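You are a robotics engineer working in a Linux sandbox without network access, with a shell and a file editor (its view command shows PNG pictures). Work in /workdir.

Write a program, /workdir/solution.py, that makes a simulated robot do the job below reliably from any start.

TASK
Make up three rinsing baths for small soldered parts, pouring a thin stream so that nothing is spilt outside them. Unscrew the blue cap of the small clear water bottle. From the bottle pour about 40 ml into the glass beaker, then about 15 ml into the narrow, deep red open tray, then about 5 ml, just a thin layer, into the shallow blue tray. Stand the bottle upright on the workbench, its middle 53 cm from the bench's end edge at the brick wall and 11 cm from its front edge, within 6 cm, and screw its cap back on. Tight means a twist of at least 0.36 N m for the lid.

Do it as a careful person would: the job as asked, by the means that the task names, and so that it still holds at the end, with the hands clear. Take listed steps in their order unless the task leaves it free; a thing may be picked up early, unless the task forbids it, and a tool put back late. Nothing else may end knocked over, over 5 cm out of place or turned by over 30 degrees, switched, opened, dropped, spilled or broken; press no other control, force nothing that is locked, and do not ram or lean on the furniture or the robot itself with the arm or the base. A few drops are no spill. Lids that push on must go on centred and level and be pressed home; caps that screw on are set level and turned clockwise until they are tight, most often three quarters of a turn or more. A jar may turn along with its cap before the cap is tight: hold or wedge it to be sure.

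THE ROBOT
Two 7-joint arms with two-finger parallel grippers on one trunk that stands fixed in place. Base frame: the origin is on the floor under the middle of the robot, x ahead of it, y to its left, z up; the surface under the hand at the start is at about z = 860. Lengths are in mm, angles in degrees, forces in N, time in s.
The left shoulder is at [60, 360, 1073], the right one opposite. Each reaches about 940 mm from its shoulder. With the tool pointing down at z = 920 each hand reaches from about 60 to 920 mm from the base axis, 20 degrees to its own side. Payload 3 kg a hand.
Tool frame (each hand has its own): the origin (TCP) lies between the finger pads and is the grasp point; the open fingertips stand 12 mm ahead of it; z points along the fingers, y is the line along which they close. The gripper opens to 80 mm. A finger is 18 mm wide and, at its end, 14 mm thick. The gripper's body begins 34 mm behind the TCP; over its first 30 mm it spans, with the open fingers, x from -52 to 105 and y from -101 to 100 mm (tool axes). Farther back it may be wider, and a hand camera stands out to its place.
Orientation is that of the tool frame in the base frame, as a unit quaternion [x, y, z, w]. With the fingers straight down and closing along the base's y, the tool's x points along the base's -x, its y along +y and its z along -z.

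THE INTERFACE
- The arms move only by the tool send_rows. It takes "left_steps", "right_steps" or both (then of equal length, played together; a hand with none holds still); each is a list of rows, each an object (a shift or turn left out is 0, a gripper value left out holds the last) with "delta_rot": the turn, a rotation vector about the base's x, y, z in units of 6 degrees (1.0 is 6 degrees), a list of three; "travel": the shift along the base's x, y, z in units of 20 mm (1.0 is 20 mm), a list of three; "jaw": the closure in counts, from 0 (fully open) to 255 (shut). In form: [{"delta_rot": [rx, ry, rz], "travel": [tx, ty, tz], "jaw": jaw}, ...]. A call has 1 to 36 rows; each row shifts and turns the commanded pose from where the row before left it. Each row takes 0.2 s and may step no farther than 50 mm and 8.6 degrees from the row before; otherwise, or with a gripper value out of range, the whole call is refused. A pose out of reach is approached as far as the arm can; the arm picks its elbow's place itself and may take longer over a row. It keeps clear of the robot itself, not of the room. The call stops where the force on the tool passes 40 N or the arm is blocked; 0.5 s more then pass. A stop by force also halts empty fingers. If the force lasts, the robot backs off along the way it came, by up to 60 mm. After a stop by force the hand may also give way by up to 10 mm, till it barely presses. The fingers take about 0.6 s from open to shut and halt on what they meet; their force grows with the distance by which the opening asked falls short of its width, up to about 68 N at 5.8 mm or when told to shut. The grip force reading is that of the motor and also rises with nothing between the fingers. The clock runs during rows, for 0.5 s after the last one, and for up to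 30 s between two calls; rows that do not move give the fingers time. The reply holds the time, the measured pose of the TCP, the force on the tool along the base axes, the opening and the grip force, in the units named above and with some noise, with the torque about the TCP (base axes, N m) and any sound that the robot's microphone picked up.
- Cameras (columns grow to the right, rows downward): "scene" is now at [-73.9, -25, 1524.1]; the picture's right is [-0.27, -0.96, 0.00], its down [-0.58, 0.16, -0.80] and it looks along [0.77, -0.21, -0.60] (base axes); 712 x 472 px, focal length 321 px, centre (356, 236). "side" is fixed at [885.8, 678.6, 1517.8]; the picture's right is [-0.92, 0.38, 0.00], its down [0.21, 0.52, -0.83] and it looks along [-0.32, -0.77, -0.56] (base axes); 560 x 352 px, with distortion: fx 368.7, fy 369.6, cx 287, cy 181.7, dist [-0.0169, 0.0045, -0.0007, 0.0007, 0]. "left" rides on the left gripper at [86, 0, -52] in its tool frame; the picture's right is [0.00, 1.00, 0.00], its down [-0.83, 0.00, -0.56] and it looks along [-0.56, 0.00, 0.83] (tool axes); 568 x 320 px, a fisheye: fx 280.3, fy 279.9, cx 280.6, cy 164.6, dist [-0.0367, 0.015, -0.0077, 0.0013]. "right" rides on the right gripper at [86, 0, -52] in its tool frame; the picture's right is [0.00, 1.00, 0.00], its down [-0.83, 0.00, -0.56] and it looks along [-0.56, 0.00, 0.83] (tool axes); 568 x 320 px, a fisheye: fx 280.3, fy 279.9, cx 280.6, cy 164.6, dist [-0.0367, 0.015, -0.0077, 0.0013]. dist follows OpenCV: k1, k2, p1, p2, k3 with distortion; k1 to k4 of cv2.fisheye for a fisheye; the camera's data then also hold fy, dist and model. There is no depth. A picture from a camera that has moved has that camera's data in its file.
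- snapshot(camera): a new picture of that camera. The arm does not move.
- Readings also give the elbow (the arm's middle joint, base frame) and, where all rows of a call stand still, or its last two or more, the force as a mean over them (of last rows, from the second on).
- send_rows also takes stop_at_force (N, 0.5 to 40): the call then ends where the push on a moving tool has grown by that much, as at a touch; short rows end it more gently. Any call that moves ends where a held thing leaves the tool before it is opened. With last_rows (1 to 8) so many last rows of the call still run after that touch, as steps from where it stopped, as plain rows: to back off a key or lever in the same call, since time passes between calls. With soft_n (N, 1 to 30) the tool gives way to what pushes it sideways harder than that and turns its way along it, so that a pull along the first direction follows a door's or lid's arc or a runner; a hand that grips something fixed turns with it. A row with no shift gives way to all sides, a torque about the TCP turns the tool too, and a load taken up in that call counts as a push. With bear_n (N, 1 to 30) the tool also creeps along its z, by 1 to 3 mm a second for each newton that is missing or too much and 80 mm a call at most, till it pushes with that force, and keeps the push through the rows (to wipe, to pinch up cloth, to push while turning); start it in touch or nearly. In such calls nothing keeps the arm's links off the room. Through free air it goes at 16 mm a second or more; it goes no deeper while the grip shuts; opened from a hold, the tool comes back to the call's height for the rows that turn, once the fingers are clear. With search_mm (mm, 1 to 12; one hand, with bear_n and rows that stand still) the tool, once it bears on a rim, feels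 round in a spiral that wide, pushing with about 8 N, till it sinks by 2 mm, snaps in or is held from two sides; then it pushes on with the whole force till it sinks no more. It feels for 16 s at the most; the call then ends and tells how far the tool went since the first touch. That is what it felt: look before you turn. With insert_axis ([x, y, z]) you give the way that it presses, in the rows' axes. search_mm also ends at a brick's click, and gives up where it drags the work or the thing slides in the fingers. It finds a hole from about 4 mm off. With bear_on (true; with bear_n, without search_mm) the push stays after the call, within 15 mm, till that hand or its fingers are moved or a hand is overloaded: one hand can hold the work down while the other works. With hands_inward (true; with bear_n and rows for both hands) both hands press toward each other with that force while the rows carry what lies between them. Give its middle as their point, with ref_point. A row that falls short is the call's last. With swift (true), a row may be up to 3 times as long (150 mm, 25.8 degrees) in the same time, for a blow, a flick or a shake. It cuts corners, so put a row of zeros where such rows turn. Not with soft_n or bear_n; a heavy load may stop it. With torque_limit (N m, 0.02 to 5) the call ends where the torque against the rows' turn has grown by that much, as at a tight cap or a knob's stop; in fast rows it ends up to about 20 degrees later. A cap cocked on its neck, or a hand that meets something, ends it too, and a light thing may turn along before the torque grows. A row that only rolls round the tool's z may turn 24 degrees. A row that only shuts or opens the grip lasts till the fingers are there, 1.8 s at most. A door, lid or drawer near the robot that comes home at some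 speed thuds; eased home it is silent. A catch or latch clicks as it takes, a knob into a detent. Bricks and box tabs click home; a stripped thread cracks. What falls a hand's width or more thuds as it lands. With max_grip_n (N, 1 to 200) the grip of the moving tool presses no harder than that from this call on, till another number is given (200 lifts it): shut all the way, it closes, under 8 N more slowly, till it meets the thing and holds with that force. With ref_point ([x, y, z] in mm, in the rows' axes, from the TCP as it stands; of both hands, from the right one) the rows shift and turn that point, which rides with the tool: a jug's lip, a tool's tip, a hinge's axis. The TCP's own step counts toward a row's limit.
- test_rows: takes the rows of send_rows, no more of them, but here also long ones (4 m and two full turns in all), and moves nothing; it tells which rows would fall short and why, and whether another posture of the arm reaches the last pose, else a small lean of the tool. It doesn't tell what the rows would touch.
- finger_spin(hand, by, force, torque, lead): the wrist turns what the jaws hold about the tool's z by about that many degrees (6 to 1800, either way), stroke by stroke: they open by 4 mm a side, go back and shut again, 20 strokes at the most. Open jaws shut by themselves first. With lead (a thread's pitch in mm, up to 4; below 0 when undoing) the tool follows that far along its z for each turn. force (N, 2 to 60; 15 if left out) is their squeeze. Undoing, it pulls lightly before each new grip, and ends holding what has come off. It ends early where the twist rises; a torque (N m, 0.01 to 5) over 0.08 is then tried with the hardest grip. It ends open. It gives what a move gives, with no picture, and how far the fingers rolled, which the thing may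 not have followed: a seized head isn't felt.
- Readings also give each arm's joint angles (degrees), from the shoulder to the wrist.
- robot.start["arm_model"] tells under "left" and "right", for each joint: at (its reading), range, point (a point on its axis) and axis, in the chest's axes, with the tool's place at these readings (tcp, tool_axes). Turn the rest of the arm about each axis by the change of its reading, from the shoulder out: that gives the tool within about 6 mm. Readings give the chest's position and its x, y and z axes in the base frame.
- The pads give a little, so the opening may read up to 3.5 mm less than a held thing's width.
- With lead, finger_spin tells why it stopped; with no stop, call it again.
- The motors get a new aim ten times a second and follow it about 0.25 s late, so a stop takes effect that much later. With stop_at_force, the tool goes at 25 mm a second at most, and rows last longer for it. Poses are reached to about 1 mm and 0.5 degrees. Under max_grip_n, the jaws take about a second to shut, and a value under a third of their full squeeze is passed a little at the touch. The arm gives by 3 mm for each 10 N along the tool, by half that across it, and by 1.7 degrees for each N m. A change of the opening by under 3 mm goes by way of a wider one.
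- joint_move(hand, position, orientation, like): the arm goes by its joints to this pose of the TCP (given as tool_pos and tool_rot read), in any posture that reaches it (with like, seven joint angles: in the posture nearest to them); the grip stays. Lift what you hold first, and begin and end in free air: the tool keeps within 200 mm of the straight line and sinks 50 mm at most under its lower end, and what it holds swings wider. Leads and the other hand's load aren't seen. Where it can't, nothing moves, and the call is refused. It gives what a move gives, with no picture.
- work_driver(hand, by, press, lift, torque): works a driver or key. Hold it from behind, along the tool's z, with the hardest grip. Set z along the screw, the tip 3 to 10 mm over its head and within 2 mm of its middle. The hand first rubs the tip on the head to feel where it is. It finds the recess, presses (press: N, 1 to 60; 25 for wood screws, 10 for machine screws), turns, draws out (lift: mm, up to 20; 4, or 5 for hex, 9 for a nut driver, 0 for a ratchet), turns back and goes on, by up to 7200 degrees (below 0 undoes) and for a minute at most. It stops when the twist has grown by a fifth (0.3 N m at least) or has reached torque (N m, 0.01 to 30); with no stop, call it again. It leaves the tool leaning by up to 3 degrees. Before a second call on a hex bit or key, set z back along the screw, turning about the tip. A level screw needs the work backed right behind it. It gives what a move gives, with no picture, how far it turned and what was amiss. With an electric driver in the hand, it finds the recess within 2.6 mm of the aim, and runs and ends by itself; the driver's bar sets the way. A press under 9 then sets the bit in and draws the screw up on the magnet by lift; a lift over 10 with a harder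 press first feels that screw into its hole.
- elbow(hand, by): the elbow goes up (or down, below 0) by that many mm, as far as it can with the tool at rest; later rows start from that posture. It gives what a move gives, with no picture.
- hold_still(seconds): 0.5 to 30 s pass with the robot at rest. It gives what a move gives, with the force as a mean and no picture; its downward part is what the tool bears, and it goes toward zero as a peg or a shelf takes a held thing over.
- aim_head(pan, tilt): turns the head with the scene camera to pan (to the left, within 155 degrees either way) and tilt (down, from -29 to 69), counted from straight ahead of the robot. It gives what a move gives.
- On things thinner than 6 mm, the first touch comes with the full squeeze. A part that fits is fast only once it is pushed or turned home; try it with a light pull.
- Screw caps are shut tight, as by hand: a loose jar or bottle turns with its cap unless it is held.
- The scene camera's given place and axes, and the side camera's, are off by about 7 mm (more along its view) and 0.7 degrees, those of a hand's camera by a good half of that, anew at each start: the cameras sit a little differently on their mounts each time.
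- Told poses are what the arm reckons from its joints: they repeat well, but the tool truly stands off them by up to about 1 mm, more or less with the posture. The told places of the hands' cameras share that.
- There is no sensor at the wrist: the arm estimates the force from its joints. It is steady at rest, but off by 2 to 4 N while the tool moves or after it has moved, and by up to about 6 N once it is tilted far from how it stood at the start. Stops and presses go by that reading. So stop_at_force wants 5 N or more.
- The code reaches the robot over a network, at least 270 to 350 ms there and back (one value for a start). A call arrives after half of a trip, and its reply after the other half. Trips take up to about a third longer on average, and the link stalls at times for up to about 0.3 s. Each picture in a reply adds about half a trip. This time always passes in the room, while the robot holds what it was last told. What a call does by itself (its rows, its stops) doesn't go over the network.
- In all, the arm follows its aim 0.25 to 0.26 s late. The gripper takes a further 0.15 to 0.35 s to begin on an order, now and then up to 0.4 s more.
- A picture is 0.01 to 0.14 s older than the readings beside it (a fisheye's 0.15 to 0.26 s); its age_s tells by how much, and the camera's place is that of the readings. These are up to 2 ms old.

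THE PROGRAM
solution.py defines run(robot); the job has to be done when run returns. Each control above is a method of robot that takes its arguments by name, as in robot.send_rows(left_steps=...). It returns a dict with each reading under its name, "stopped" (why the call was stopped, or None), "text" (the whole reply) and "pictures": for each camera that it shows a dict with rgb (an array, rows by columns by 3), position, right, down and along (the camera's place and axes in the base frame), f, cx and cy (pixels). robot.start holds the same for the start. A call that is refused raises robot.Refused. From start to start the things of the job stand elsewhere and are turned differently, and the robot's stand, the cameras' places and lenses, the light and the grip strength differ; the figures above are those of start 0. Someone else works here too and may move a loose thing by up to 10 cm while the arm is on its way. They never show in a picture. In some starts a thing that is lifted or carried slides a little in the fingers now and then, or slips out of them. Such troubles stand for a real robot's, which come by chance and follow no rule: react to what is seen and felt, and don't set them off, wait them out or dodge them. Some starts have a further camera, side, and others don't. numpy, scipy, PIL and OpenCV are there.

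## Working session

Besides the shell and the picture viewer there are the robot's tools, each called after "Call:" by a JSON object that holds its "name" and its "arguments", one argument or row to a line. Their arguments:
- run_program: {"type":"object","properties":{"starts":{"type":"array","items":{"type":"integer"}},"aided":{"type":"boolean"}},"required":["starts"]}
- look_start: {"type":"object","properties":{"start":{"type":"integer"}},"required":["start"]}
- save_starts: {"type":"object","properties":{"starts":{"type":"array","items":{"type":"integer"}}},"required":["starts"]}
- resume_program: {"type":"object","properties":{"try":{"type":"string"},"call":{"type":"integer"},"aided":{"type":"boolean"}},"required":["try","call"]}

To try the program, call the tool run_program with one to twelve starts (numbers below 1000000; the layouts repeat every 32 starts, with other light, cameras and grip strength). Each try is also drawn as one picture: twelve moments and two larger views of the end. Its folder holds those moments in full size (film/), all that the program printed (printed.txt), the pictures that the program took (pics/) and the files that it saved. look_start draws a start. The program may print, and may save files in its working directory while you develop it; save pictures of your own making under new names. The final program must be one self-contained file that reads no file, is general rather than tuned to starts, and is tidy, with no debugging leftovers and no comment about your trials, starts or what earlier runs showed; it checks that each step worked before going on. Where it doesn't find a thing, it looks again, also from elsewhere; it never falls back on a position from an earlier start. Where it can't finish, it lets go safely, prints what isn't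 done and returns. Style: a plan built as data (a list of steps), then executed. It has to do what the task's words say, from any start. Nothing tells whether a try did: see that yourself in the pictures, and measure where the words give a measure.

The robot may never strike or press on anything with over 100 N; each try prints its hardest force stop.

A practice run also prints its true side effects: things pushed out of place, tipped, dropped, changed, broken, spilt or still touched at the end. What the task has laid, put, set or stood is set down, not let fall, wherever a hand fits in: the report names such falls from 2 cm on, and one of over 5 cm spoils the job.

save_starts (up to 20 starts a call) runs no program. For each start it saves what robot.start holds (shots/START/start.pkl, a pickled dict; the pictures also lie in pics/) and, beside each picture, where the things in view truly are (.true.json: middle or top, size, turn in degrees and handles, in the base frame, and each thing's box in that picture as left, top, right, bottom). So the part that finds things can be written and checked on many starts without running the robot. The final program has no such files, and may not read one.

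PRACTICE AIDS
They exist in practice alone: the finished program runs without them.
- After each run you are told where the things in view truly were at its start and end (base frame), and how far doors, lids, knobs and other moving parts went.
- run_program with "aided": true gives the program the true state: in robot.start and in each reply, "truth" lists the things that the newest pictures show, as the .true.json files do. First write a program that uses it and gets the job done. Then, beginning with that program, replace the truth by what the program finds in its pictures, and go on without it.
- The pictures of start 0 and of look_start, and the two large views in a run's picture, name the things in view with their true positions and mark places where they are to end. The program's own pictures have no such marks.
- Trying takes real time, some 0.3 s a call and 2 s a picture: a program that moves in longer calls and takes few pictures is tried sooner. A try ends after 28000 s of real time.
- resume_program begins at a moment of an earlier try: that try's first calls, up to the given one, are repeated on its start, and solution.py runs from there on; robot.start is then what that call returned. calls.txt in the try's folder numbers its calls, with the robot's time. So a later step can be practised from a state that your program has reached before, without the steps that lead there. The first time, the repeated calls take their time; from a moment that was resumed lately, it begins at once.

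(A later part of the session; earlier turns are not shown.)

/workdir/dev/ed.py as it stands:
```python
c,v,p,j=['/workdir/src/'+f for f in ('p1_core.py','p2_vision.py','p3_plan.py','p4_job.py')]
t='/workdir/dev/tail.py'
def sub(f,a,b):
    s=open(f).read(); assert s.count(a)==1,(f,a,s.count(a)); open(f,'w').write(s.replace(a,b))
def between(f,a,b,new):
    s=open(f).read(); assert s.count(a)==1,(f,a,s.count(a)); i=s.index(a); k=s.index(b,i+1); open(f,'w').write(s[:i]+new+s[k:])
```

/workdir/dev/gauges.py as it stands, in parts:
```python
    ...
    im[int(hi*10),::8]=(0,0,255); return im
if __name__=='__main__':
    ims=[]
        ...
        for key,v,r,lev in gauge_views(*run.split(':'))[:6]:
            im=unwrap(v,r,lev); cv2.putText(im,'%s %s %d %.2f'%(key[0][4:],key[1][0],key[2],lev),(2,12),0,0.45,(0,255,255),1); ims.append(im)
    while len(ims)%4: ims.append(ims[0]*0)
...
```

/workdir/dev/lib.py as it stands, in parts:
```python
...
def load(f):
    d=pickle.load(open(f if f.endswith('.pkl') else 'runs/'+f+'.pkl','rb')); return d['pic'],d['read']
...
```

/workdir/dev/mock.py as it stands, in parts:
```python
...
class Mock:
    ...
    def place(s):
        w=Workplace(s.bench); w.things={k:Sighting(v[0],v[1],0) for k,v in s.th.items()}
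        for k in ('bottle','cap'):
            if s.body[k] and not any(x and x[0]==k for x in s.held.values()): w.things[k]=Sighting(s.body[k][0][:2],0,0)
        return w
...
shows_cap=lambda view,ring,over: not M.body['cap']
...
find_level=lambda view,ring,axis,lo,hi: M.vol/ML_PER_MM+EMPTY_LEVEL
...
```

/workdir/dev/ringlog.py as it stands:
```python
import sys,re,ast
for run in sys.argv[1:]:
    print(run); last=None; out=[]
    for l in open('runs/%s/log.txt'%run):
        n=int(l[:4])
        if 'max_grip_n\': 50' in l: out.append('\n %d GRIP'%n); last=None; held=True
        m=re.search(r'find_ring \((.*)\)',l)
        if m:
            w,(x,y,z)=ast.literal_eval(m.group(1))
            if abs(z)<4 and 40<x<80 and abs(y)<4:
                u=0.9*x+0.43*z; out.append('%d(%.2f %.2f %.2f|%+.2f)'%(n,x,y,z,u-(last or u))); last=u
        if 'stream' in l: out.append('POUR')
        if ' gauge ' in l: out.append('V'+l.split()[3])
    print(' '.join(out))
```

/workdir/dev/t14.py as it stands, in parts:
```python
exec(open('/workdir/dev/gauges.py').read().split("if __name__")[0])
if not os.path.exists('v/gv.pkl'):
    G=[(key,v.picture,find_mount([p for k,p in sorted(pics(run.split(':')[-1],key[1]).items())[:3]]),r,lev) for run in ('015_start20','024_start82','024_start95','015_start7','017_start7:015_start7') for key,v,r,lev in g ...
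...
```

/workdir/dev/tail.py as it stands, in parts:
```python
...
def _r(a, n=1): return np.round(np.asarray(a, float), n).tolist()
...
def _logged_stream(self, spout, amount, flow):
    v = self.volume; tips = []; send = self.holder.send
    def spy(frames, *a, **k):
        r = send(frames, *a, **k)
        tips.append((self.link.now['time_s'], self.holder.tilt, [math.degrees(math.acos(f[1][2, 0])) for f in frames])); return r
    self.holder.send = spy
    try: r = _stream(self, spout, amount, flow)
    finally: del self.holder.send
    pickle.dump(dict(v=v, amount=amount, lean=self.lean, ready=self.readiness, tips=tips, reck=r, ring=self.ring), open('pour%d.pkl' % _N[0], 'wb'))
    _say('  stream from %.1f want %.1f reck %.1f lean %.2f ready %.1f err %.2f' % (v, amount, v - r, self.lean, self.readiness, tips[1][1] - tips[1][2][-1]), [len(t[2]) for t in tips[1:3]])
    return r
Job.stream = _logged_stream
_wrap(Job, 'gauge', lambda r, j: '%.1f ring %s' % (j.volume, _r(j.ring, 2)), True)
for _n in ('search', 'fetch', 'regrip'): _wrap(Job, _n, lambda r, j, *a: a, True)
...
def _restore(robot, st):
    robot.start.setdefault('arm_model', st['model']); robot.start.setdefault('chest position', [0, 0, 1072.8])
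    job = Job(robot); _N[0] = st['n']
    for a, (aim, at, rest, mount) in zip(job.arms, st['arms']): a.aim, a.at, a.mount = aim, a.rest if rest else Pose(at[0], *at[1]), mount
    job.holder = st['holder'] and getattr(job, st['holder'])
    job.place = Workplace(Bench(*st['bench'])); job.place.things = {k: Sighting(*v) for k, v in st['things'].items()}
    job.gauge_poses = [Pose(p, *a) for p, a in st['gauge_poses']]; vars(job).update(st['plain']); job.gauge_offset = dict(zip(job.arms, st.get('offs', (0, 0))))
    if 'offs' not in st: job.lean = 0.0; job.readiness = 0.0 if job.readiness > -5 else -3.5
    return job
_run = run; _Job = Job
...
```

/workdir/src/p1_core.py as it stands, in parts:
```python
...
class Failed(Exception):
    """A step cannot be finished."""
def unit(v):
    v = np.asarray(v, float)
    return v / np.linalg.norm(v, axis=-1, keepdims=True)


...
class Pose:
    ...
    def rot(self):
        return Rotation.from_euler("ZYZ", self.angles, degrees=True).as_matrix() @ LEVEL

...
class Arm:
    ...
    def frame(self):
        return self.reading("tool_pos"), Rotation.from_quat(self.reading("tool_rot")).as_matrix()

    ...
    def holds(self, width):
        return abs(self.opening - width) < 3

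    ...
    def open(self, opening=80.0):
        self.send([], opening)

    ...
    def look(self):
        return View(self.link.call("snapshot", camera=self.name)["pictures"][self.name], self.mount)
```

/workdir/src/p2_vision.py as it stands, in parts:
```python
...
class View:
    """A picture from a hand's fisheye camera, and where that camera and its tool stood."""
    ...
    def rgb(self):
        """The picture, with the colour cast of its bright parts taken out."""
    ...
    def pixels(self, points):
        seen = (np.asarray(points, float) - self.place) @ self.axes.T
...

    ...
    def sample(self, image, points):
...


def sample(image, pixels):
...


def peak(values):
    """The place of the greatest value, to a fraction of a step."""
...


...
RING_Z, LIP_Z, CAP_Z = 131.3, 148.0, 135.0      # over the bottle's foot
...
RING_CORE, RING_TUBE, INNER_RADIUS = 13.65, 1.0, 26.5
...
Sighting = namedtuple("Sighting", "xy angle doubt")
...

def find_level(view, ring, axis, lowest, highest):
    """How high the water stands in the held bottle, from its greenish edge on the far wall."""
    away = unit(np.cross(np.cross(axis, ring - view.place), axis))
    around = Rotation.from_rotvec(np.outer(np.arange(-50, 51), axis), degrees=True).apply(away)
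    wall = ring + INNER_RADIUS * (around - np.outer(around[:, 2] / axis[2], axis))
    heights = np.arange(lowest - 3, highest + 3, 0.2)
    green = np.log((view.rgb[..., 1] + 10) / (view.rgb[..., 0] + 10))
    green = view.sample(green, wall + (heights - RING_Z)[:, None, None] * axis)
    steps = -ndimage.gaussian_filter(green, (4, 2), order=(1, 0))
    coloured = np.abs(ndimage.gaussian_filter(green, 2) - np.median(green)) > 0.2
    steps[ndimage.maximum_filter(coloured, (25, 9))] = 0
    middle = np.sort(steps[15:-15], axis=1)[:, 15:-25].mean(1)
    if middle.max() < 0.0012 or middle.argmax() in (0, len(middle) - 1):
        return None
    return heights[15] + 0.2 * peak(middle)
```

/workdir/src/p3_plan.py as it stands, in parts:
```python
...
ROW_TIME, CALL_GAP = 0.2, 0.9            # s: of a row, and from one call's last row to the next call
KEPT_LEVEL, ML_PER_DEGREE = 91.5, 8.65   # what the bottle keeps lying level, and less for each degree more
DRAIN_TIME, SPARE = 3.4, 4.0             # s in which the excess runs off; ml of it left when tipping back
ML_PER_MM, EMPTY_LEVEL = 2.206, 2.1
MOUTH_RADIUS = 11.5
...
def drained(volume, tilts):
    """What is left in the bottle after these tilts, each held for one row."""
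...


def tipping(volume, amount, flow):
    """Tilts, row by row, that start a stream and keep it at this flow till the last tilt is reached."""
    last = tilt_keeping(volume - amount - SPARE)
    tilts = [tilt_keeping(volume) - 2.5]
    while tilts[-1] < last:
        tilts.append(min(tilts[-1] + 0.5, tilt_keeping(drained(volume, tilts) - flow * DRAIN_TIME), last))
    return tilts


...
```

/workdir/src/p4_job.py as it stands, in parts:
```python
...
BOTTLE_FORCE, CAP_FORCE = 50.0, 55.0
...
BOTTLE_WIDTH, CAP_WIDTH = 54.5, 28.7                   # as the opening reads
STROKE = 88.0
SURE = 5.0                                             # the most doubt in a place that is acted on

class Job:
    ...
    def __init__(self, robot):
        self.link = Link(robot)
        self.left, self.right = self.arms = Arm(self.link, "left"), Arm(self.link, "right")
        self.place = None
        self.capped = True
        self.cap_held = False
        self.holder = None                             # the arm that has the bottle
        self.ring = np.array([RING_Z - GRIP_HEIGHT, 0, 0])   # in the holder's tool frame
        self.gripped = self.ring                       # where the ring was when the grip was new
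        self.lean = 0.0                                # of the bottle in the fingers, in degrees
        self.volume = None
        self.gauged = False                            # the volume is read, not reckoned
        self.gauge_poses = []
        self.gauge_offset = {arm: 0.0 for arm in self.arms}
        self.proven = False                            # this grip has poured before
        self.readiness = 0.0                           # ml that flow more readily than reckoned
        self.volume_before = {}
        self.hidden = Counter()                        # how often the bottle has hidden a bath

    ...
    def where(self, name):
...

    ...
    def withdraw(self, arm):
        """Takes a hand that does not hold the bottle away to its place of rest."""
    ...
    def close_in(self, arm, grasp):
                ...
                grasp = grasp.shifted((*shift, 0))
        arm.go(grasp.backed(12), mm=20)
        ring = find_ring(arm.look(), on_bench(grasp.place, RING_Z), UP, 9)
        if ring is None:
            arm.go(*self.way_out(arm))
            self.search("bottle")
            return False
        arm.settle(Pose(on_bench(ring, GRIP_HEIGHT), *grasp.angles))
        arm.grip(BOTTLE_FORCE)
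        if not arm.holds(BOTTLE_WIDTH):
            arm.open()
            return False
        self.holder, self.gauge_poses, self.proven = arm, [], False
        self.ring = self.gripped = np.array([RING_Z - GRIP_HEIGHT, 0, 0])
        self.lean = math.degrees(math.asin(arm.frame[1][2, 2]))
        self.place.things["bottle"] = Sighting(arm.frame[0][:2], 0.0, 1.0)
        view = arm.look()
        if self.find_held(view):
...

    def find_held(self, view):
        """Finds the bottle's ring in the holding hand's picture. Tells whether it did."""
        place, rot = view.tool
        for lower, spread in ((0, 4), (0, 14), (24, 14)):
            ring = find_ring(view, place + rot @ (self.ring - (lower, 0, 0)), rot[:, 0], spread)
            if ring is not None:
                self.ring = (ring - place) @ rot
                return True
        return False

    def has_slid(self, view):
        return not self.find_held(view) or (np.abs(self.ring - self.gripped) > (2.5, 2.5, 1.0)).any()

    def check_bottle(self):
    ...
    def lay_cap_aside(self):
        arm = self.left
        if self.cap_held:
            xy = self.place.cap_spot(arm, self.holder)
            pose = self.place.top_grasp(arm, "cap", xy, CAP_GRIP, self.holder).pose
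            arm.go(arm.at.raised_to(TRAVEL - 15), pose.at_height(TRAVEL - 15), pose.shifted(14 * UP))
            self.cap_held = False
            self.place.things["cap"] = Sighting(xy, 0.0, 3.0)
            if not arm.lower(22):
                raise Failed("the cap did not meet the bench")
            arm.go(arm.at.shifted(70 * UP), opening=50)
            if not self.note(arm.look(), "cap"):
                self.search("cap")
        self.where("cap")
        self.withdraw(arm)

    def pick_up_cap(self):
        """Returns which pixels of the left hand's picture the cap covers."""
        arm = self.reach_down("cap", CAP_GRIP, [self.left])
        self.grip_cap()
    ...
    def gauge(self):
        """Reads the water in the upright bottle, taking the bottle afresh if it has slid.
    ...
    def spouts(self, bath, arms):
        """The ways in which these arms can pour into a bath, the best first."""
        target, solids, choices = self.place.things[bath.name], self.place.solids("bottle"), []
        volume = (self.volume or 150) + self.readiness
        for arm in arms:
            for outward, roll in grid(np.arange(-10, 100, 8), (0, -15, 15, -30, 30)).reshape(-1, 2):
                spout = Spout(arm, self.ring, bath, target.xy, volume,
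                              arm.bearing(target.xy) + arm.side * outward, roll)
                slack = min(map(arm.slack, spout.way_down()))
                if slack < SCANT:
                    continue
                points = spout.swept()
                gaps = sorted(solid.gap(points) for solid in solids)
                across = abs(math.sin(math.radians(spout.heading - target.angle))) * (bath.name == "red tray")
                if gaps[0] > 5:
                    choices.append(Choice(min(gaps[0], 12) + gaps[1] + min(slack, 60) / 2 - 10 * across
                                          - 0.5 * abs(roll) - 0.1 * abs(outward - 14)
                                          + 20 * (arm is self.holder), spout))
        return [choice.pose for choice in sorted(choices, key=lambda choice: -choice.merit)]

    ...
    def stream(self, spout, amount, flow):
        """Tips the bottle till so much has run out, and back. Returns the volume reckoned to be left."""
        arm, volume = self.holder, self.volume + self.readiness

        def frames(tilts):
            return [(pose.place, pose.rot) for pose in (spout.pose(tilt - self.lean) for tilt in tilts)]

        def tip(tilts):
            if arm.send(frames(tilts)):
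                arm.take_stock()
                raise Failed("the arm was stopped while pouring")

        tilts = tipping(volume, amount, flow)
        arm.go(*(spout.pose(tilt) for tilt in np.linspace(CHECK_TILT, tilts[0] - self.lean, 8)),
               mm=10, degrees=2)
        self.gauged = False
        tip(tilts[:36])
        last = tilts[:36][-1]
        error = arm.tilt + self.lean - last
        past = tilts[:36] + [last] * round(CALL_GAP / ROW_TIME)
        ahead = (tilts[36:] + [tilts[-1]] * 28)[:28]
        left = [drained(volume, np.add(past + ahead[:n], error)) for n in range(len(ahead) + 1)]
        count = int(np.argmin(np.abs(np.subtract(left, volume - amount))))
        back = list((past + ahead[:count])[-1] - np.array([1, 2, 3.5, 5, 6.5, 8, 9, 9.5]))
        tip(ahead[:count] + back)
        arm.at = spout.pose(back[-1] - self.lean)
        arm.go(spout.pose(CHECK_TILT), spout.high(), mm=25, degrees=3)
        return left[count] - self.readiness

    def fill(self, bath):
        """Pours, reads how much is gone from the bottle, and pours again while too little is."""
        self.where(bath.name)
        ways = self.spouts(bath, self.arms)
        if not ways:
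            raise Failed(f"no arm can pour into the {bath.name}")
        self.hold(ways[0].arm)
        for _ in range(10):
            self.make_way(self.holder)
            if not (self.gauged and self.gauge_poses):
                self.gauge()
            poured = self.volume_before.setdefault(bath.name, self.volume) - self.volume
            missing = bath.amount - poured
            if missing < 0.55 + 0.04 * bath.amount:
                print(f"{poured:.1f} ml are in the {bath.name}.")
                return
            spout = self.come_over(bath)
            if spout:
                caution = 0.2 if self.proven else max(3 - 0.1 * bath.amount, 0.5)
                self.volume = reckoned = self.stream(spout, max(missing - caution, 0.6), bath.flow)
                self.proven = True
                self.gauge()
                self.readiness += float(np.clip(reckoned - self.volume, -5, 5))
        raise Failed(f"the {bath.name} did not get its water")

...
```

```bash
cd /workdir && cat > dev/t15.py <<'EOF'
exec(open('/workdir/dev/gauges.py').read().split("if __name__")[0])
G=pickle.load(open('v/gv.pkl','rb'))
ims=[]
for key,p,m,r,lev in G:
    v=View(p,m); place,rot=v.tool; ring=place+rot@r; axis=rot[:,0]
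    away=unit(np.cross(np.cross(axis,ring-v.place),axis)); around=Rotation.from_rotvec(np.outer(np.arange(-60,61,0.5),axis),degrees=True).apply(away)
    wall=ring+INNER_RADIUS*(around-np.outer(around[:,2]/axis[2],axis)); H=np.arange(lev+6,lev-6,-0.1)
    pts=wall+(H-RING_Z)[:,None,None]*axis
    L=v.sample(v.light,pts); g=v.sample(np.log((v.rgb[...,1]+10)/(v.rgb[...,0]+10)),pts)
    im=np.clip((L-np.median(L))*700+128,0,255)
    im=np.repeat(im[...,None],3,-1).astype(np.uint8)
    pl=np.full((120,120,3),255,np.uint8)
    for arr,col,k in ((L,(0,0,0),300),(g,(0,160,0),900)):
        pr=np.median(arr[:,20:-20]-np.median(arr[:,20:-20],0),1)
        cv2.polylines(pl,[np.stack([60+pr*k,np.arange(120)],-1).round().astype(np.int32)],False,col,1)
    pl[60,::4]=(0,0,255); im[60,::8]=(0,0,255)
    im=np.hstack([im,pl]); cv2.putText(im,'%s %s %d %.2f'%(key[0][4:],key[1][0],key[2],lev),(2,12),0,0.45,(0,255,255),1); ims.append(im)
    px=v.pixels(pts[[0,-1],120]); print(key,np.round(r,2),round(lev,2),'px/mm',round(np.linalg.norm(px[0]-px[1])/12,2))
while len(ims)%4: ims.append(ims[0]*0)
cv2.imwrite('v/a.png',np.vstack([np.hstack(ims[i:i+4]) for i in range(0,len(ims),4)]))
EOF
python3 dev/t15.py
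```

```text
('015_start20', 'right', 48) [67.31  0.33 -0.58] 71.09 px/mm 1.77
('015_start20', 'right', 65) [67.33  0.32 -0.58] 56.54 px/mm 1.47
('015_start20', 'right', 80) [67.36  0.29 -0.62] 55.33 px/mm 1.45
('015_start20', 'right', 95) [67.44  0.29 -0.78] 53.38 px/mm 1.42
('015_start20', 'left', 117) [ 6.81e+01 -3.00e-02  1.29e+00] 51.74 px/mm 1.4
('015_start20', 'left', 195) [68.09  0.42  0.72] 51.63 px/mm 1.4
('015_start20', 'left', 271) [68.39  0.39  0.07] 51.5 px/mm 1.4
('024_start82', 'right', 68) [68.47  0.2   0.89] 69.96 px/mm 1.71
('024_start82', 'right', 109) [ 6.814e+01  2.300e-01 -1.000e-02] 53.34 px/mm 1.39
('024_start82', 'right', 123) [67.98  0.19  0.18] 50.65 px/mm 1.35
('024_start82', 'right', 161) [68.14 -0.14  0.36] 42.94 px/mm 1.23
('024_start82', 'right', 177) [ 6.822e+01 -4.000e-02  3.000e-01] 41.88 px/mm 1.22
('024_start82', 'right', 190) [6.82e+01 4.00e-02 4.50e-01] 40.95 px/mm 1.2
('024_start95', 'right', 92) [ 6.814e+01 -9.200e-01  6.000e-02] 68.93 px/mm 1.66
('024_start95', 'right', 108) [68.32 -0.8  -0.23] 50.37 px/mm 1.32
('024_start95', 'left', 134) [68.19 -0.07  1.12] 50.24 px/mm 1.38
('024_start95', 'left', 149) [68.06 -0.09  1.32] 43.79 px/mm 1.28
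('024_start95', 'left', 162) [67.91 -0.08  1.39] 41.77 px/mm 1.25
('015_start7', 'right', 48) [68.62  0.58 -1.32] 70.2 px/mm 1.91
('015_start7', 'right', 65) [68.61  0.64 -1.39] 53.1 px/mm 1.51
('015_start7', 'left', 121) [67.94  0.34  1.1 ] 52.76 px/mm 1.37
('015_start7', 'left', 200) [68.04  0.5  -0.59] 52.3 px/mm 1.36
('017_start7', 'right', 84) [68.48  0.67 -1.4 ] 46.56 px/mm 1.38
('017_start7', 'right', 101) [68.42  0.79 -1.63] 44.46 px/mm 1.34
```

View /workdir/v/a.png

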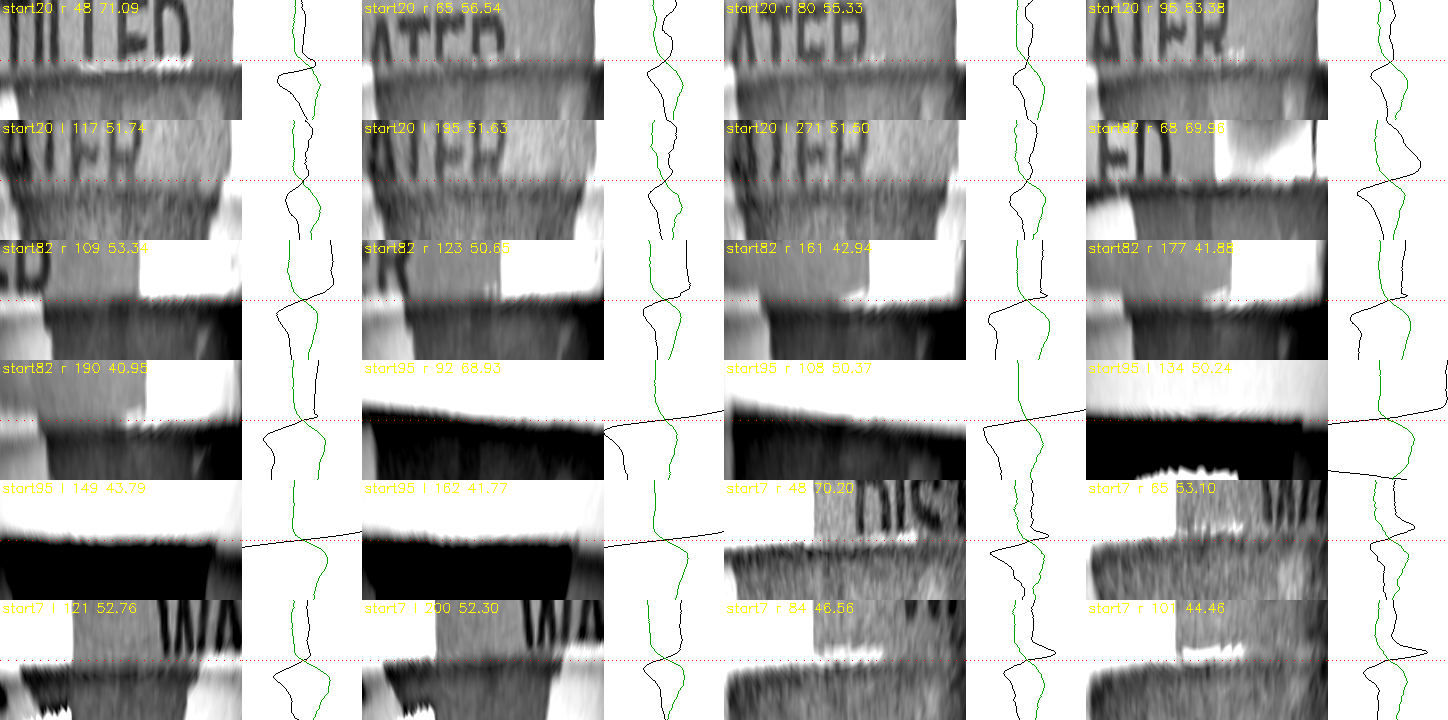

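```bash
cd /workdir && cat > dev/t16.py <<'EOF'
exec(open('/workdir/dev/gauges.py').read().split("if __name__")[0])
G=pickle.load(open('v/gv.pkl','rb'))
def level2(view, ring, axis, lowest, highest, dbg=None):
    away = unit(np.cross(np.cross(axis, ring - view.place), axis))
    angles = np.arange(-50, 51)
    around = Rotation.from_rotvec(np.outer(angles, axis), degrees=True).apply(away)
    wall = ring + INNER_RADIUS * (around - np.outer(around[:, 2] / axis[2], axis))
    def unrolled(image, heights, slant=0.0):
        heights = heights[:, None] + slant * np.sin(np.radians(angles))
        return view.sample(image, wall + (heights - RING_Z)[..., None] * axis)
    heights = np.arange(lowest - 3, highest + 3, 0.2)
    green = unrolled(np.log((view.rgb[..., 1] + 10) / (view.rgb[..., 0] + 10)), heights)
    steps = -ndimage.gaussian_filter(green, (4, 2), order=(1, 0))
    coloured = np.abs(ndimage.gaussian_filter(green, 2) - np.median(green)) > 0.2
    steps[ndimage.maximum_filter(coloured, (25, 9))] = 0
    middle = np.sort(steps[15:-15], axis=1)[:, 15:-25].mean(1)
    if middle.max() < 0.0012 or middle.argmax() in (0, len(middle) - 1):
        return None
    rough = heights[15] + 0.2 * peak(middle)
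    heights = rough + np.arange(-4, 4.1, 0.2)
    grey = view.rgb.mean(-1)
    def sharpness(slant):
        steps = ndimage.gaussian_filter(unrolled(grey, heights, slant), (2, 2), order=(1, 0))[11:-11]
        return (steps / (np.abs(steps).max(0) + 0.3)).mean(1)
    slants=np.arange(-3, 3.1, 0.25)
    S=[sharpness(s) for s in slants]; k=int(np.argmax([s.max() for s in S])); best=S[k]
    return rough, heights[11] + 0.2 * peak(best), slants[k], best.max()
first={}
for key,p,m,r,lev in G:
    v=View(p,m); place,rot=v.tool
    a=level2(v,place+rot@r,rot[:,0],lev-7,lev+7)
    r0=first.setdefault((key[0][4:],key[1]),r); u=np.array([0.9,0,0.43]); 
    r2=r0+np.array([((r-r0)@u)/0.9,r[1]-r0[1],0])
    b=level2(v,place+rot@r2,rot[:,0],lev-7,lev+7)
    print(key,np.round(r,2).tolist(),'%.2f | rough %.2f fine %.2f slant %.2f sc %.2f | fixed z: %.2f %.2f'%(lev,*a,b[0],b[1]))
EOF
python3 dev/t16.py; python3 dev/pours.py 015_start20 024_start82 024_start95 015_start7 017_start7; python3 dev/ringlog.py 024_start82 024_start95
```

```text
('015_start20', 'right', 48) [67.31, 0.33, -0.58] 71.09 | rough 70.78 fine 70.02 slant 0.25 sc 0.85 | fixed z: 70.78 70.02
('015_start20', 'right', 65) [67.33, 0.32, -0.58] 56.54 | rough 56.09 fine 55.91 slant 1.00 sc 0.78 | fixed z: 56.09 55.91
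('015_start20', 'right', 80) [67.36, 0.29, -0.62] 55.33 | rough 54.88 fine 54.35 slant 1.00 sc 0.72 | fixed z: 54.86 54.33
('015_start20', 'right', 95) [67.44, 0.29, -0.78] 53.38 | rough 52.89 fine 52.69 slant 1.00 sc 0.77 | fixed z: 52.76 52.56
('015_start20', 'left', 117) [68.1, -0.03, 1.29] 51.74 | rough 51.35 fine 51.00 slant 0.50 sc 0.66 | fixed z: 51.35 51.00
('015_start20', 'left', 195) [68.09, 0.42, 0.72] 51.63 | rough 50.91 fine 51.08 slant 0.75 sc 0.67 | fixed z: 50.51 50.71
('015_start20', 'left', 271) [68.39, 0.39, 0.07] 51.50 | rough 51.20 fine 50.74 slant 1.00 sc 0.69 | fixed z: 50.37 49.94
('024_start82', 'right', 68) [68.47, 0.2, 0.89] 69.96 | rough 69.96 fine 69.78 slant 0.25 sc 0.83 | fixed z: 69.96 69.78
('024_start82', 'right', 109) [68.14, 0.23, -0.01] 53.34 | rough 53.33 fine 53.38 slant 1.25 sc 0.78 | fixed z: 52.75 52.82
('024_start82', 'right', 123) [67.98, 0.19, 0.18] 50.65 | rough 50.64 fine 50.76 slant 1.25 sc 0.81 | fixed z: 50.15 50.29
('024_start82', 'right', 161) [68.14, -0.14, 0.36] 42.94 | rough 42.33 fine 42.52 slant 0.50 sc 0.82 | fixed z: 41.94 42.13
('024_start82', 'right', 177) [68.22, -0.04, 0.3] 41.88 | rough 41.27 fine 41.41 slant 0.50 sc 0.81 | fixed z: 40.82 40.96
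('024_start82', 'right', 190) [68.2, 0.04, 0.45] 40.95 | rough 40.32 fine 40.46 slant 0.75 sc 0.81 | fixed z: 39.97 40.12
('024_start95', 'right', 92) [68.14, -0.92, 0.06] 68.93 | rough 68.93 fine 69.39 slant -1.00 sc 0.95 | fixed z: 68.93 69.39
('024_start95', 'right', 108) [68.32, -0.8, -0.23] 50.37 | rough 50.36 fine 50.84 slant -1.25 sc 0.95 | fixed z: 50.15 50.63
('024_start95', 'left', 134) [68.19, -0.07, 1.12] 50.24 | rough 49.98 fine 50.40 slant -0.25 sc 0.96 | fixed z: 49.98 50.40
('024_start95', 'left', 149) [68.06, -0.09, 1.32] 43.79 | rough 43.50 fine 43.87 slant -0.25 sc 0.95 | fixed z: 43.64 44.01
('024_start95', 'left', 162) [67.91, -0.08, 1.39] 41.77 | rough 41.46 fine 41.88 slant -0.25 sc 0.95 | fixed z: 41.66 42.08
('015_start7', 'right', 48) [68.62, 0.58, -1.32] 70.20 | rough 70.16 fine 69.83 slant -0.25 sc 0.82 | fixed z: 70.16 69.83
('015_start7', 'right', 65) [68.61, 0.64, -1.39] 53.10 | rough 53.08 fine 53.53 slant 0.00 sc 0.74 | fixed z: 53.03 53.48
('015_start7', 'left', 121) [67.94, 0.34, 1.1] 52.76 | rough 52.22 fine 52.23 slant -0.50 sc 0.79 | fixed z: 52.22 52.23
('015_start7', 'left', 200) [68.04, 0.5, -0.59] 52.30 | rough 52.32 fine 52.47 slant 0.00 sc 0.78 | fixed z: 51.15 51.33
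('017_start7', 'right', 84) [68.48, 0.67, -1.4] 46.56 | rough 46.44 fine 46.28 slant 0.25 sc 0.86 | fixed z: 46.39 46.22
('017_start7', 'right', 101) [68.42, 0.79, -1.63] 44.46 | rough 44.39 fine 44.38 slant 0.25 sc 0.86 | fixed z: 44.16 44.13
015_start20 46 r v 152.2 got 32.1 reck 38.9 lean 0.32 err 0.05 err0 0.09 gap 0.80 top 87.6 delta -7.1 (cmd -6.7) 
015_start20 58 r v 120.1 got 2.7 reck 7.5 lean 0.32 err 0.27 err0 0.08 gap 0.80 top 88.3 delta -13.6 (cmd -11.3) 
015_start20 70 r v 117.4 got 4.3 reck 4.9 lean 0.32 err -0.11 err0 0.11 gap 0.80 top 88.8 delta -10.7 (cmd -11.7) 
024_start82 60 r v 149.7 got 36.7 reck 39.0 lean -0.00 err -0.17 err0 -0.02 gap 1.10 top 88.3 delta -2.5 (cmd -4.0) REGRIP
024_start82 93 r v 113.0 got 5.9 reck 2.9 lean -0.00 err -0.06 err0 0.27 gap 0.90 top 88.6 delta 3.3 (cmd 2.7) 
024_start82 105 r v 107.1 got 17.0 reck 14.9 lean -0.00 err 0.09 err0 -0.14 gap 0.90 top 90.3 delta 3.1 (cmd 3.9) REGRIP
024_start82 140 r v 90.1 got 2.3 reck 2.5 lean 0.32 err -0.37 err0 -0.14 gap 0.90 top 90.3 delta 2.5 (cmd -0.6) 
024_start82 152 r v 87.8 got 2.1 reck 2.5 lean 0.32 err -0.08 err0 -0.30 gap 0.80 top 90.5 delta 1.7 (cmd 1.0) 
024_start95 81 r v 147.4 got 40.9 reck 38.7 lean 0.00 err -0.21 err0 0.36 gap 0.80 top 88.6 delta 2.3 (cmd 0.5) 
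024_start95 116 l v 106.5 got 14.2 reck 13.5 lean 0.16 err -0.21 err0 -0.21 gap 0.90 top 89.9 delta 3.0 (cmd 1.1) 
024_start95 128 l v 92.3 got 4.5 reck 4.7 lean 0.16 err 0.18 err0 0.05 gap 0.80 top 90.4 delta 2.6 (cmd 4.1) 
015_start7 46 r v 150.2 got 37.7 reck 38.1 lean 0.00 err -0.22 err0 0.03 gap 0.80 top 88.2 delta -0.4 (cmd -2.3) 
017_start7 60 r v 112.5 got 14.4 reck 14.0 lean 0.00 err -0.21 err0 -0.14 gap 0.80 top 89.7 delta 0.4 (cmd -1.4) 
017_start7 74 r v 98.1 got 4.7 reck 4.7 lean 0.00 err 0.01 err0 -0.28 gap 0.80 top 90.2 delta 0.4 (cmd 0.5) 
024_start82

 26 GRIP 27(68.40 0.26 1.14|+0.00) 51(68.47 0.20 0.89|-0.04) V149.7 56(68.05 0.19 0.42|-0.58) POUR 63(68.19 0.21 0.14|+0.01) 65(68.14 0.25 0.23|-0.01) 
 79 GRIP 80(68.10 0.29 0.62|+0.00) 84(68.14 0.23 -0.01|-0.23) V113.0 89(67.93 0.19 0.30|-0.06) POUR 96(67.98 0.19 0.18|-0.01) V107.1 101(67.83 0.21 0.09|-0.17) POUR 108(68.08 0.19 1.98|+1.04) 110(68.05 0.15 2.07|+0.01) 
 124 GRIP 125(68.17 -0.19 0.31|+0.00) 129(68.14 -0.14 0.36|-0.01) V90.1 136(68.10 -0.14 0.52|+0.03) POUR 143(68.22 -0.04 0.30|+0.01) V87.8 148(68.06 -0.07 0.69|+0.02) POUR 155(68.20 0.04 0.45|+0.02) V85.7 157(68.22 0.00 0.45|+0.02) 
 171 GRIP 172(67.32 0.11 0.46|+0.00) 197(67.54 -0.15 0.71|+0.31)
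024_start95

 19 GRIP 20(68.69 -0.41 1.12|+0.00) 23(68.75 -0.41 1.03|+0.02) 26(68.73 -0.40 1.13|+0.03) 50(69.18 -0.48 -0.18|-0.16) 52(68.91 -0.49 0.29|-0.04) 
 67 GRIP 68(68.08 -0.93 0.22|+0.00) 72(68.14 -0.92 0.06|-0.01) V147.4 77(68.01 -0.85 0.27|-0.03) POUR 84(68.32 -0.80 -0.23|+0.06) V106.5 86(68.05 -0.84 0.22|-0.05) 
 102 GRIP 103(68.17 -0.11 1.22|+0.00) 107(68.19 -0.07 1.12|-0.02) V106.5 112(67.91 -0.10 1.60|-0.05) POUR 119(68.06 -0.09 1.32|+0.01) V92.3 124(67.79 -0.10 1.74|-0.06) POUR 131(67.91 -0.08 1.39|-0.04) V87.8 133(67.86 -0.11 1.47|-0.01) 
 148 GRIP 149(67.74 -0.22 1.45|+0.00) 174(67.82 -0.09 1.73|+0.19)
```

```bash
cd /workdir && cp -r src src_bak_024 && cat > /tmp/e.py <<'EOF'
exec(open('/workdir/dev/ed.py').read())
s=open(v).read(); i=s.index('def find_level(')
open(v,'w').write(s[:i]+'''def find_level(view, ring, axis, lowest, highest):
    """How high the water stands in the held bottle, from its edge on the far wall, or None.

    The edge is told by the water's green tinge, and then placed by its step in brightness."""
    away = unit(np.cross(np.cross(axis, ring - view.place), axis))
    angles = np.radians(np.arange(-50, 51))
    around = Rotation.from_rotvec(np.outer(angles, axis)).apply(away)
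    wall = ring + INNER_RADIUS * (around - np.outer(around[:, 2] / axis[2], axis))

    def unrolled(image, heights, slant=0.0):
        below_ring = heights[:, None] + slant * np.sin(angles) - RING_Z
        return view.sample(image, wall + below_ring[..., None] * axis)

    heights = np.arange(lowest - 3, highest + 3, 0.2)
    green = unrolled(np.log((view.rgb[..., 1] + 10) / (view.rgb[..., 0] + 10)), heights)
    steps = -ndimage.gaussian_filter(green, (4, 2), order=(1, 0))
    coloured = np.abs(ndimage.gaussian_filter(green, 2) - np.median(green)) > 0.2
    steps[ndimage.maximum_filter(coloured, (25, 9))] = 0
    middle = np.sort(steps[15:-15], axis=1)[:, 15:-25].mean(1)
    if middle.max() < 0.0012 or middle.argmax() in (0, len(middle) - 1):
        return None
    rough = heights[15] + 0.2 * peak(middle)
    heights, grey, profiles = rough + np.arange(-4, 4.1, 0.2), view.rgb.mean(-1), []
    for slant in np.arange(-3, 3.1, 0.25):
        steps = ndimage.gaussian_filter(unrolled(grey, heights, slant), 2, order=(1, 0))[11:-11]
        profiles.append((steps / (np.abs(steps).max(0) + 0.3)).mean(1))
    sharpest = max(profiles, key=np.max)
    return heights[11] + 0.2 * peak(sharpest) if sharpest.max() > 0.4 else rough
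''')
sub(p,'KEPT_LEVEL, ML_PER_DEGREE = 91.5, 8.65 ','KEPT_LEVEL, ML_PER_DEGREE = 90.0, 8.65 ')
sub(p,'2.206, 2.1','2.206, 1.75')
sub(p,'''def tipping(''','''def readiness_shown(volume, tilts, poured):
    """How many ml fuller than it was the bottle has behaved, if so much ran out in these tilts."""
    extras = np.arange(-20, 20, 0.25)
    flows = [volume + extra - drained(volume + extra, tilts) for extra in extras]
    return float(np.interp(max(poured, 0.3), flows, extras))


def tipping(''')
between(j,'''        arm.grip(BOTTLE_FORCE)
        if not arm.holds(BOTTLE_WIDTH):''','    def find_held(','''        return self.shut_on_bottle(arm)

    def shut_on_bottle(self, arm):
        """Grips the bottle that stands between the open fingers. Tells whether it is there."""
        self.holder = None
        arm.grip(BOTTLE_FORCE)
        if not arm.holds(BOTTLE_WIDTH):
            arm.open()
            return False
        self.holder, self.gauge_poses, self.readiness = arm, [], None
        self.ring = self.gripped = np.array([RING_Z - arm.height, 0, 0])
        self.place.things["bottle"] = Sighting(arm.frame[0][:2], 0.0, 1.0)
        view = arm.look()
        self.lean = math.degrees(math.asin(view.tool[1][2, 2]))
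        if self.find_held(view):
            self.gripped = self.ring
        self.capped = shows_cap(view, self.ring, 10)
        return True

''')
sub(j,'''        return not self.find_held(view) or (np.abs(self.ring - self.gripped) > (2.5, 2.5, 1.0)).any()
''','''        return not self.find_held(view) or (np.abs(SIGHT @ (self.ring - self.gripped)) > PLAY).any()
''')
sub(j,'''STROKE = 88.0
''','''SIGHT = np.array([[0.9, 0, 0.43], [0, 1, 0], [-0.43, 0, 0.9]])   # across and along the view of the held ring
PLAY = (0.3, 1.5, 2.0)                                 # how far the ring may shift in each of these ways
STROKE = 88.0
''')
sub(j,'''        self.proven = False                            # this grip has poured before
        self.readiness = 0.0                           # ml that flow more readily than reckoned
''','''        self.readiness = None                          # ml more than reckoned that this grip lets flow
''')
sub(j,'''        self.where("cap")
        self.withdraw(arm)
''','''        self.where("cap")
        self.withdraw(arm)
        if self.holder and self.has_slid(self.holder.look(), 0.3):
            self.holder.open(62)
            self.shut_on_bottle(self.holder)
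''')
sub(j,'''    def has_slid(self, view):
        return not self.find_held(view) or (np.abs(SIGHT @ (self.ring - self.gripped)) > PLAY).any()
''','''    def has_slid(self, view, share=1.0):
        found = self.find_held(view)
        return not found or (np.abs(SIGHT @ (self.ring - self.gripped)) > share * PLAY).any()
''')
sub(j,'PLAY = (0.3, 1.5, 2.0)          ','PLAY = np.array([0.3, 2.0, 2.5])')
sub(j,'(self.volume or 150) + self.readiness','(self.volume or 150) + (self.readiness or 0)')
sub(j,'''Returns the volume reckoned to be left."""
        arm, volume = self.holder, self.volume + self.readiness
''','''Returns the tilts that it went through."""
        arm, volume = self.holder, self.volume + (self.readiness or 0)
''')
sub(j,'''        self.gauged = False
        tip(tilts[:36])''','''        self.volume, self.gauged = self.volume - amount, False
        tip(tilts[:36])''')
sub(j,'''        return left[count] - self.readiness
''','''        return np.add(past + ahead[:count], error)
''')
between(j,'''                caution = 0.2 if self.proven''','''        raise Failed(f"the {bath.name} did not get''','''                caution = max(3 - 0.07 * bath.amount, 1.0) if self.readiness is None else 0.2
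                volume, grip = self.volume, self.gripped
                tilts = self.stream(spout, max(missing - caution, 0.6), bath.flow)
                self.gauge()
                if self.gripped is grip:
                    self.readiness = readiness_shown(volume, tilts, volume - self.volume)
''')
sub(t,'''amount, lean=self.lean, ready=self.readiness, tips=tips, reck=r,''','''amount, lean=self.lean, ready=self.readiness, tips=tips, reck=v - amount,''')
sub(t,'''reck %.1f lean %.2f ready %.1f err %.2f' % (v, amount, v - r, self.lean, self.readiness,''','''lean %.2f ready %s err %.2f' % (v, amount, self.lean, self.readiness and round(self.readiness, 1),''')
sub(t,'''lambda r, j: '%.1f ring %s' % (j.volume, _r(j.ring, 2)), True)''','''lambda r, j: '%.1f shift %s' % (j.volume, _r(SIGHT @ (j.ring - j.gripped), 2)), True)''')
sub(t,'''    if 'offs' not in st: job.lean = 0.0; job.readiness = 0.0 if job.readiness > -5 else -3.5
''','')
EOF
python3 /tmp/e.py && cat dev/mock.py
```

```text
"""Kinematic stand-in for the robot with truth-based vision: python3 dev/mock.py LAYOUTS [trouble seed]"""
exec(open('/workdir/dev/lib.py').read())
from scipy.spatial import cKDTree
class Refused(Exception): pass
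RGB=np.zeros((320,568,3),np.uint8); RGB[...,2]=200
class Mock:
    Refused=Refused
    def __init__(s,i,seed=None,verbose=False):
        s.start=start(i); T=truth(i); s.t=0; s.n=0; s.verbose=verbose; s.warn={}; s.rng=np.random.default_rng(seed); s.trouble=seed is not None
        W=T['workbench right end']['top']; s.bench=Bench((W[0]-190,W[1]-330),0)
        s.th={n:[np.array(T[k]['centre'][:2],float),T[k]['yaw']] for n,k in (('beaker','lab beaker'),('red tray','small red tray'),('blue tray','blue load tray'))}
        s.body={'bottle':[on_bench(T['water bottle']['centre']),np.eye(3)],'cap':None}; s.screw=300.0; s.vol=150.; s.got=Counter()
        s.pose={h:list(pose_of(s.start,h)) for h in ('left','right')}; s.w={'left':80.,'right':80.}; s.held={'left':None,'right':None}
        s.moves=list(s.rng.integers(10,130,2)) if s.trouble else []; s.slips=2 if s.trouble else 0; s.events=[]
    def cap(s):
        b=s.body['bottle']; return s.body['cap'][0] if s.body['cap'] else b[0]+b[1][:,2]*(CAP_Z+3*(300-s.screw)/360)
    def ring(s): b=s.body['bottle']; return b[0]+b[1][:,2]*RING_Z
    def reply(s,stopped=None):
        s.n+=1; s.t+=0.9; r=dict(time_s=s.t,stopped=stopped)
        for h,(p,R) in s.pose.items():
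            r.update({h+'_tool_pos':p.tolist(),h+'_tool_rot':Rotation.from_matrix(R).as_quat().tolist(),h+'_grip_width':s.w[h],h+'_grasp_force':40. if s.held[h] else 0.})
        return r
    def say(s,k,v=0):
        if k not in s.warn or v<s.warn[k][0]: s.warn[k]=(round(float(v)),s.n)
    def move_thing(s):
        free=list(s.th)+[k for k in ('bottle','cap') if s.body[k] and not any(x and (x[0]==k or k=='bottle' and x[0]=='screw') for x in s.held.values())]
        k=min(free,key=lambda k:min(np.linalg.norm(p[:2]-s.xy(k)) for p,_ in s.pose.values())+s.rng.uniform(0,150))
        for _ in range(200):
            d=yaw(s.rng.uniform(0,360))[:2,0]*s.rng.uniform(40,100); xy=s.xy(k)+d; l=s.bench.local(xy)
            pts=on_bench(xy)+BOTTLE
            if l[0]>50 and l[1]>50 and s.place().room(pts,k)>15 and all(np.linalg.norm(p[:2]-xy)>130 or p[2]>1070 for p,_ in s.pose.values()):
                if k in s.th: s.th[k][0]=xy
                else: s.body[k][0]=s.body[k][0]+(*d,0)
                s.events.append('%d moved %s'%(s.n,k)); return
    def xy(s,k): return s.th[k][0] if k in s.th else s.body[k][0][:2]
    def place(s):
        w=Workplace(s.bench); w.things={k:Sighting(v[0],v[1],0) for k,v in s.th.items()}
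        for k in ('bottle','cap'):
            if s.body[k] and not any(x and x[0]==k for x in s.held.values()): w.things[k]=Sighting(s.body[k][0][:2],0,0)
        return w
    def jaw(s,h,w):
        p,R=s.pose[h]
        if w>=s.w[h]:
            x=s.held[h]; s.held[h]=None; s.w[h]=w
            if x and x[0]!='screw': s.drop(x[0])
            return
        if s.held[h]: return
        b=s.body['bottle']; k=None
        if R[2,2]>-0.7 and np.linalg.norm((b[0]-p)[:2])<12 and p[2]-b[0][2]<110: k,width='bottle',54.5
        if R[2,2]<-0.7 and np.linalg.norm(s.cap()+(0,0,15)-p)<9:
            k,width=('cap' if s.body['cap'] else 'screw' if any(s.held.values()) else 'bottle'),28.7
        elif R[2,2]<-0.7 and np.linalg.norm(b[0]+(0,0,148)-p)<9: k,width='bottle',26.
        if k and w<width:
            s.w[h]=width; s.held[h]=(k,) if k=='screw' else (k,(s.body[k][0]-p)@R,R.T@s.body[k][1],p[2])
        else: s.w[h]=w
    def drop(s,k):
        b=s.body[k]
        if b[0][2]-BENCH_Z>8: s.say('dropped '+k,-(b[0][2]-BENCH_Z))
        s.body[k]=[on_bench(b[0]),np.eye(3)]
    def check(s,h):
        p,R=s.pose[h]; x=s.held[h]; o='left' if h=='right' else 'right'
        arm=ARMS[h]; P=Pose(p,0,0); P.__dict__['rot']=R
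        if arm.slack(P)<0: s.say('reach '+h,arm.slack(P))
        def pts(h):
            q=HAND.copy(); f=(q[:,2]>-34); q[f,1]-=np.sign(q[f,1])*(40-s.w[h]/2); return s.pose[h][0]+q@s.pose[h][1].T
        mine=pts(h); w=s.place()
        if mine[:,2].min()<BENCH_Z-1: s.say('bench '+h,mine[:,2].min()-BENCH_Z)
        d=cKDTree(pts(o)).query(mine)[0].min()
        if d<12 and not (s.pose["left"][1][2,2]<-0.9 and np.linalg.norm((s.pose["left"][0]-s.pose["right"][0])[:2])<5): s.say("hands",d)
        if x and x[0]=='bottle': b=s.body['bottle']; mine=np.vstack([mine,b[0]+BOTTLE@b[1].T])
        if s.held[o] and s.held[o][0]=='bottle' and np.linalg.norm((s.body['bottle'][0]-p)[:2])>15:
            b=s.body['bottle']; d=cKDTree(b[0]+BOTTLE@b[1].T).query(mine)[0].min()
            if d<12: s.say('held bottle',d)
        for n,sol in zip(['fixed%d'%i for i in range(len(KEEP_OUT))]+list(w.things),w.solids()):
            if n in('bottle','cap') and np.linalg.norm(sol.xy-p[:2])<14: continue
            g=sol.gap(mine)
            if g<4: s.say('%s hits %s'%(h,n),g)
    def send_rows(s,left_steps=None,right_steps=None,stop_at_force=None,torque_limit=None,swift=False,**kw):
        h='left' if left_steps else 'right'; rows=left_steps or right_steps; stopped=None
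        if not 1<=len(rows)<=36: raise Refused('rows %d'%len(rows))
        for r in rows:
            if np.linalg.norm(r.get('travel',0))*20>50*(1+2*swift) or np.linalg.norm(r.get('delta_rot',0))*6>8.6*(1+2*swift): raise Refused('long row %s'%r)
        if s.moves and s.n>=min(s.moves) and sum(np.linalg.norm(r.get('travel',0)) for r in rows)>5: s.moves.remove(min(s.moves)); s.move_thing()
        for r in rows:
            s.t+=0.2
            if 'jaw' in r: s.jaw(h,80*(1-r['jaw']/255))
            for _ in range(2):
                d=np.array(r.get('travel',(0,0,0)))*10; a=np.array(r.get('delta_rot',(0,0,0)))*3; x=s.held[h]
                p,R=s.pose[h][0]+d,Rotation.from_rotvec(a,degrees=True).as_matrix()@s.pose[h][1]
                if x and x[0]=='screw':
                    s.screw=max(s.screw-a[2],0)
                    if s.screw>300: s.screw=300; stopped=torque_limit and 'the torque grew'
                    if d[2]>0.1 and stop_at_force:
                        if s.screw>1: stopped='force'
                        else: s.body['cap']=[s.cap(),np.eye(3)]; s.held[h]=('cap',(s.cap()-s.pose[h][0])@R,R.T,-1e3)
                elif x:
                    b=[p+R@x[1],R@x[2]]
                    if x[0]=='cap' and d[2]<0 and np.linalg.norm((b[0]-s.ring())[:2])<4 and b[0][2]<BENCH_Z+CAP_Z+3:
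                        s.body['cap']=None; s.screw=0; s.held[h]=('screw',); stopped='force'
                    elif b[0][2]<BENCH_Z-1 and d[2]<0:
                        stopped='force'
                        if not stop_at_force: s.say('rammed bench')
                    else:
                        s.body[x[0]]=b
                        if s.slips and 0<p[2]-x[3]<25 and d[2]>0 and s.rng.random()<0.12:
                            s.slips-=1
                            if s.rng.random()<0.5: s.events.append('%d lost %s'%(s.n,x[0])); s.body[x[0]]=[on_bench(b[0]),np.eye(3)]; s.held[h]=None; s.w[h]=0
                            else: s.events.append('%d slid %s'%(s.n,x[0])); s.held[h]=(x[0],x[1]-R[2]*min(p[2]-x[3],s.rng.uniform(4,14)),x[2],-1e3)
                if stopped: break
                s.pose[h]=[p,R]; s.check(h); s.flow(0.1)
            if stopped: break
        s.flow(0.45); s.flow(0.45)
        if s.verbose: print(s.n,h,len(rows),np.round(s.pose[h][0]),round(s.w[h]),stopped or '')
        return s.reply(stopped)
    def flow(s,dt):
        b=s.body['bottle']; tilt=math.degrees(math.acos(min(b[1][2,2],1))); q=max(tilt-tilt_keeping(s.vol),0)*ML_PER_DEGREE*-math.expm1(-dt/DRAIN_TIME)
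        if q:
            lip=b[0]+LIP_Z*b[1][:,2]; k=min(s.th,key=lambda k:np.linalg.norm(s.th[k][0]-lip[:2]))
            s.vol-=q; s.got[k if np.linalg.norm(s.th[k][0]-lip[:2])<16 else 'SPILT']+=q
    def test_rows(s,**kw): return s.reply()
    def hold_still(s,seconds): s.t+=seconds; return s.reply()
    def snapshot(s,camera):
        p,R=s.pose[camera]; A=CAMERA_AXES@R.T
        return dict(s.reply(),pictures={camera:dict(s.start['pictures'][camera],rgb=RGB,position=p+R@CAMERA_PLACE,right=A[0],down=A[1],along=A[2])})
find_mount=lambda *a: np.zeros(4)
find_bench=lambda views: M.bench
def find_thing(view,name,bench,zone):
    if name=='cap' and not M.body['cap']: return None
    p=on_bench(M.xy(name),{'bottle':135,'beaker':95}.get(name,8)); way=p-view.place; d=np.linalg.norm(way)
    if not view.holds(view.pixels(p+circle(25,n=8))).all() or way[2]/d>-0.15: return None
    return Sighting(p[:2],wrap(M.th[name][1],180) if name in M.th else 0.0,(d/280+0.4)*d/-way[2])
def find_ring(view,near,axis,spread,standing=False): return M.ring() if np.abs(M.ring()-near).max()<spread+1 else None
shows_bath=lambda view,name,seen,ring: np.linalg.norm(seen.xy-M.xy(name))<7
shows_cap=lambda view,ring,over: not M.body['cap']
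cap_pixels=lambda view: np.eye(320,568,dtype=bool)
find_level=lambda view,ring,axis,lo,hi: M.vol/ML_PER_MM+EMPTY_LEVEL
if __name__=='__main__':
    import io,contextlib,time,traceback
    L=[i for r in sys.argv[1].split(',') for i in range(int(r.split('-')[0]),int(r.split('-')[-1])+1)]
    for i in L:
        M=Mock(i,int(sys.argv[2])*100+i if len(sys.argv)>2 and sys.argv[2]!='-' else None,len(sys.argv)>3); l=Link(M); ARMS={h:Arm(l,h) for h in ('left','right')}
        out=io.StringIO(); t0=time.time()
        try:
            with contextlib.redirect_stdout(sys.stdout if M.verbose else out): run(M)
        except Exception: traceback.print_exc()
        lines=[x for x in out.getvalue().splitlines() if ' ml are' not in x]
        print(i,'%d calls %ds cpu %d'%(M.n,M.t,time.time()-t0),{k:round(float(v),1) for k,v in M.got.items()},'goal %d screw %d'%(np.linalg.norm(M.bench.local(M.xy('bottle'))-GOAL),M.screw),M.events or '',M.warn or '',lines,flush=True)
```

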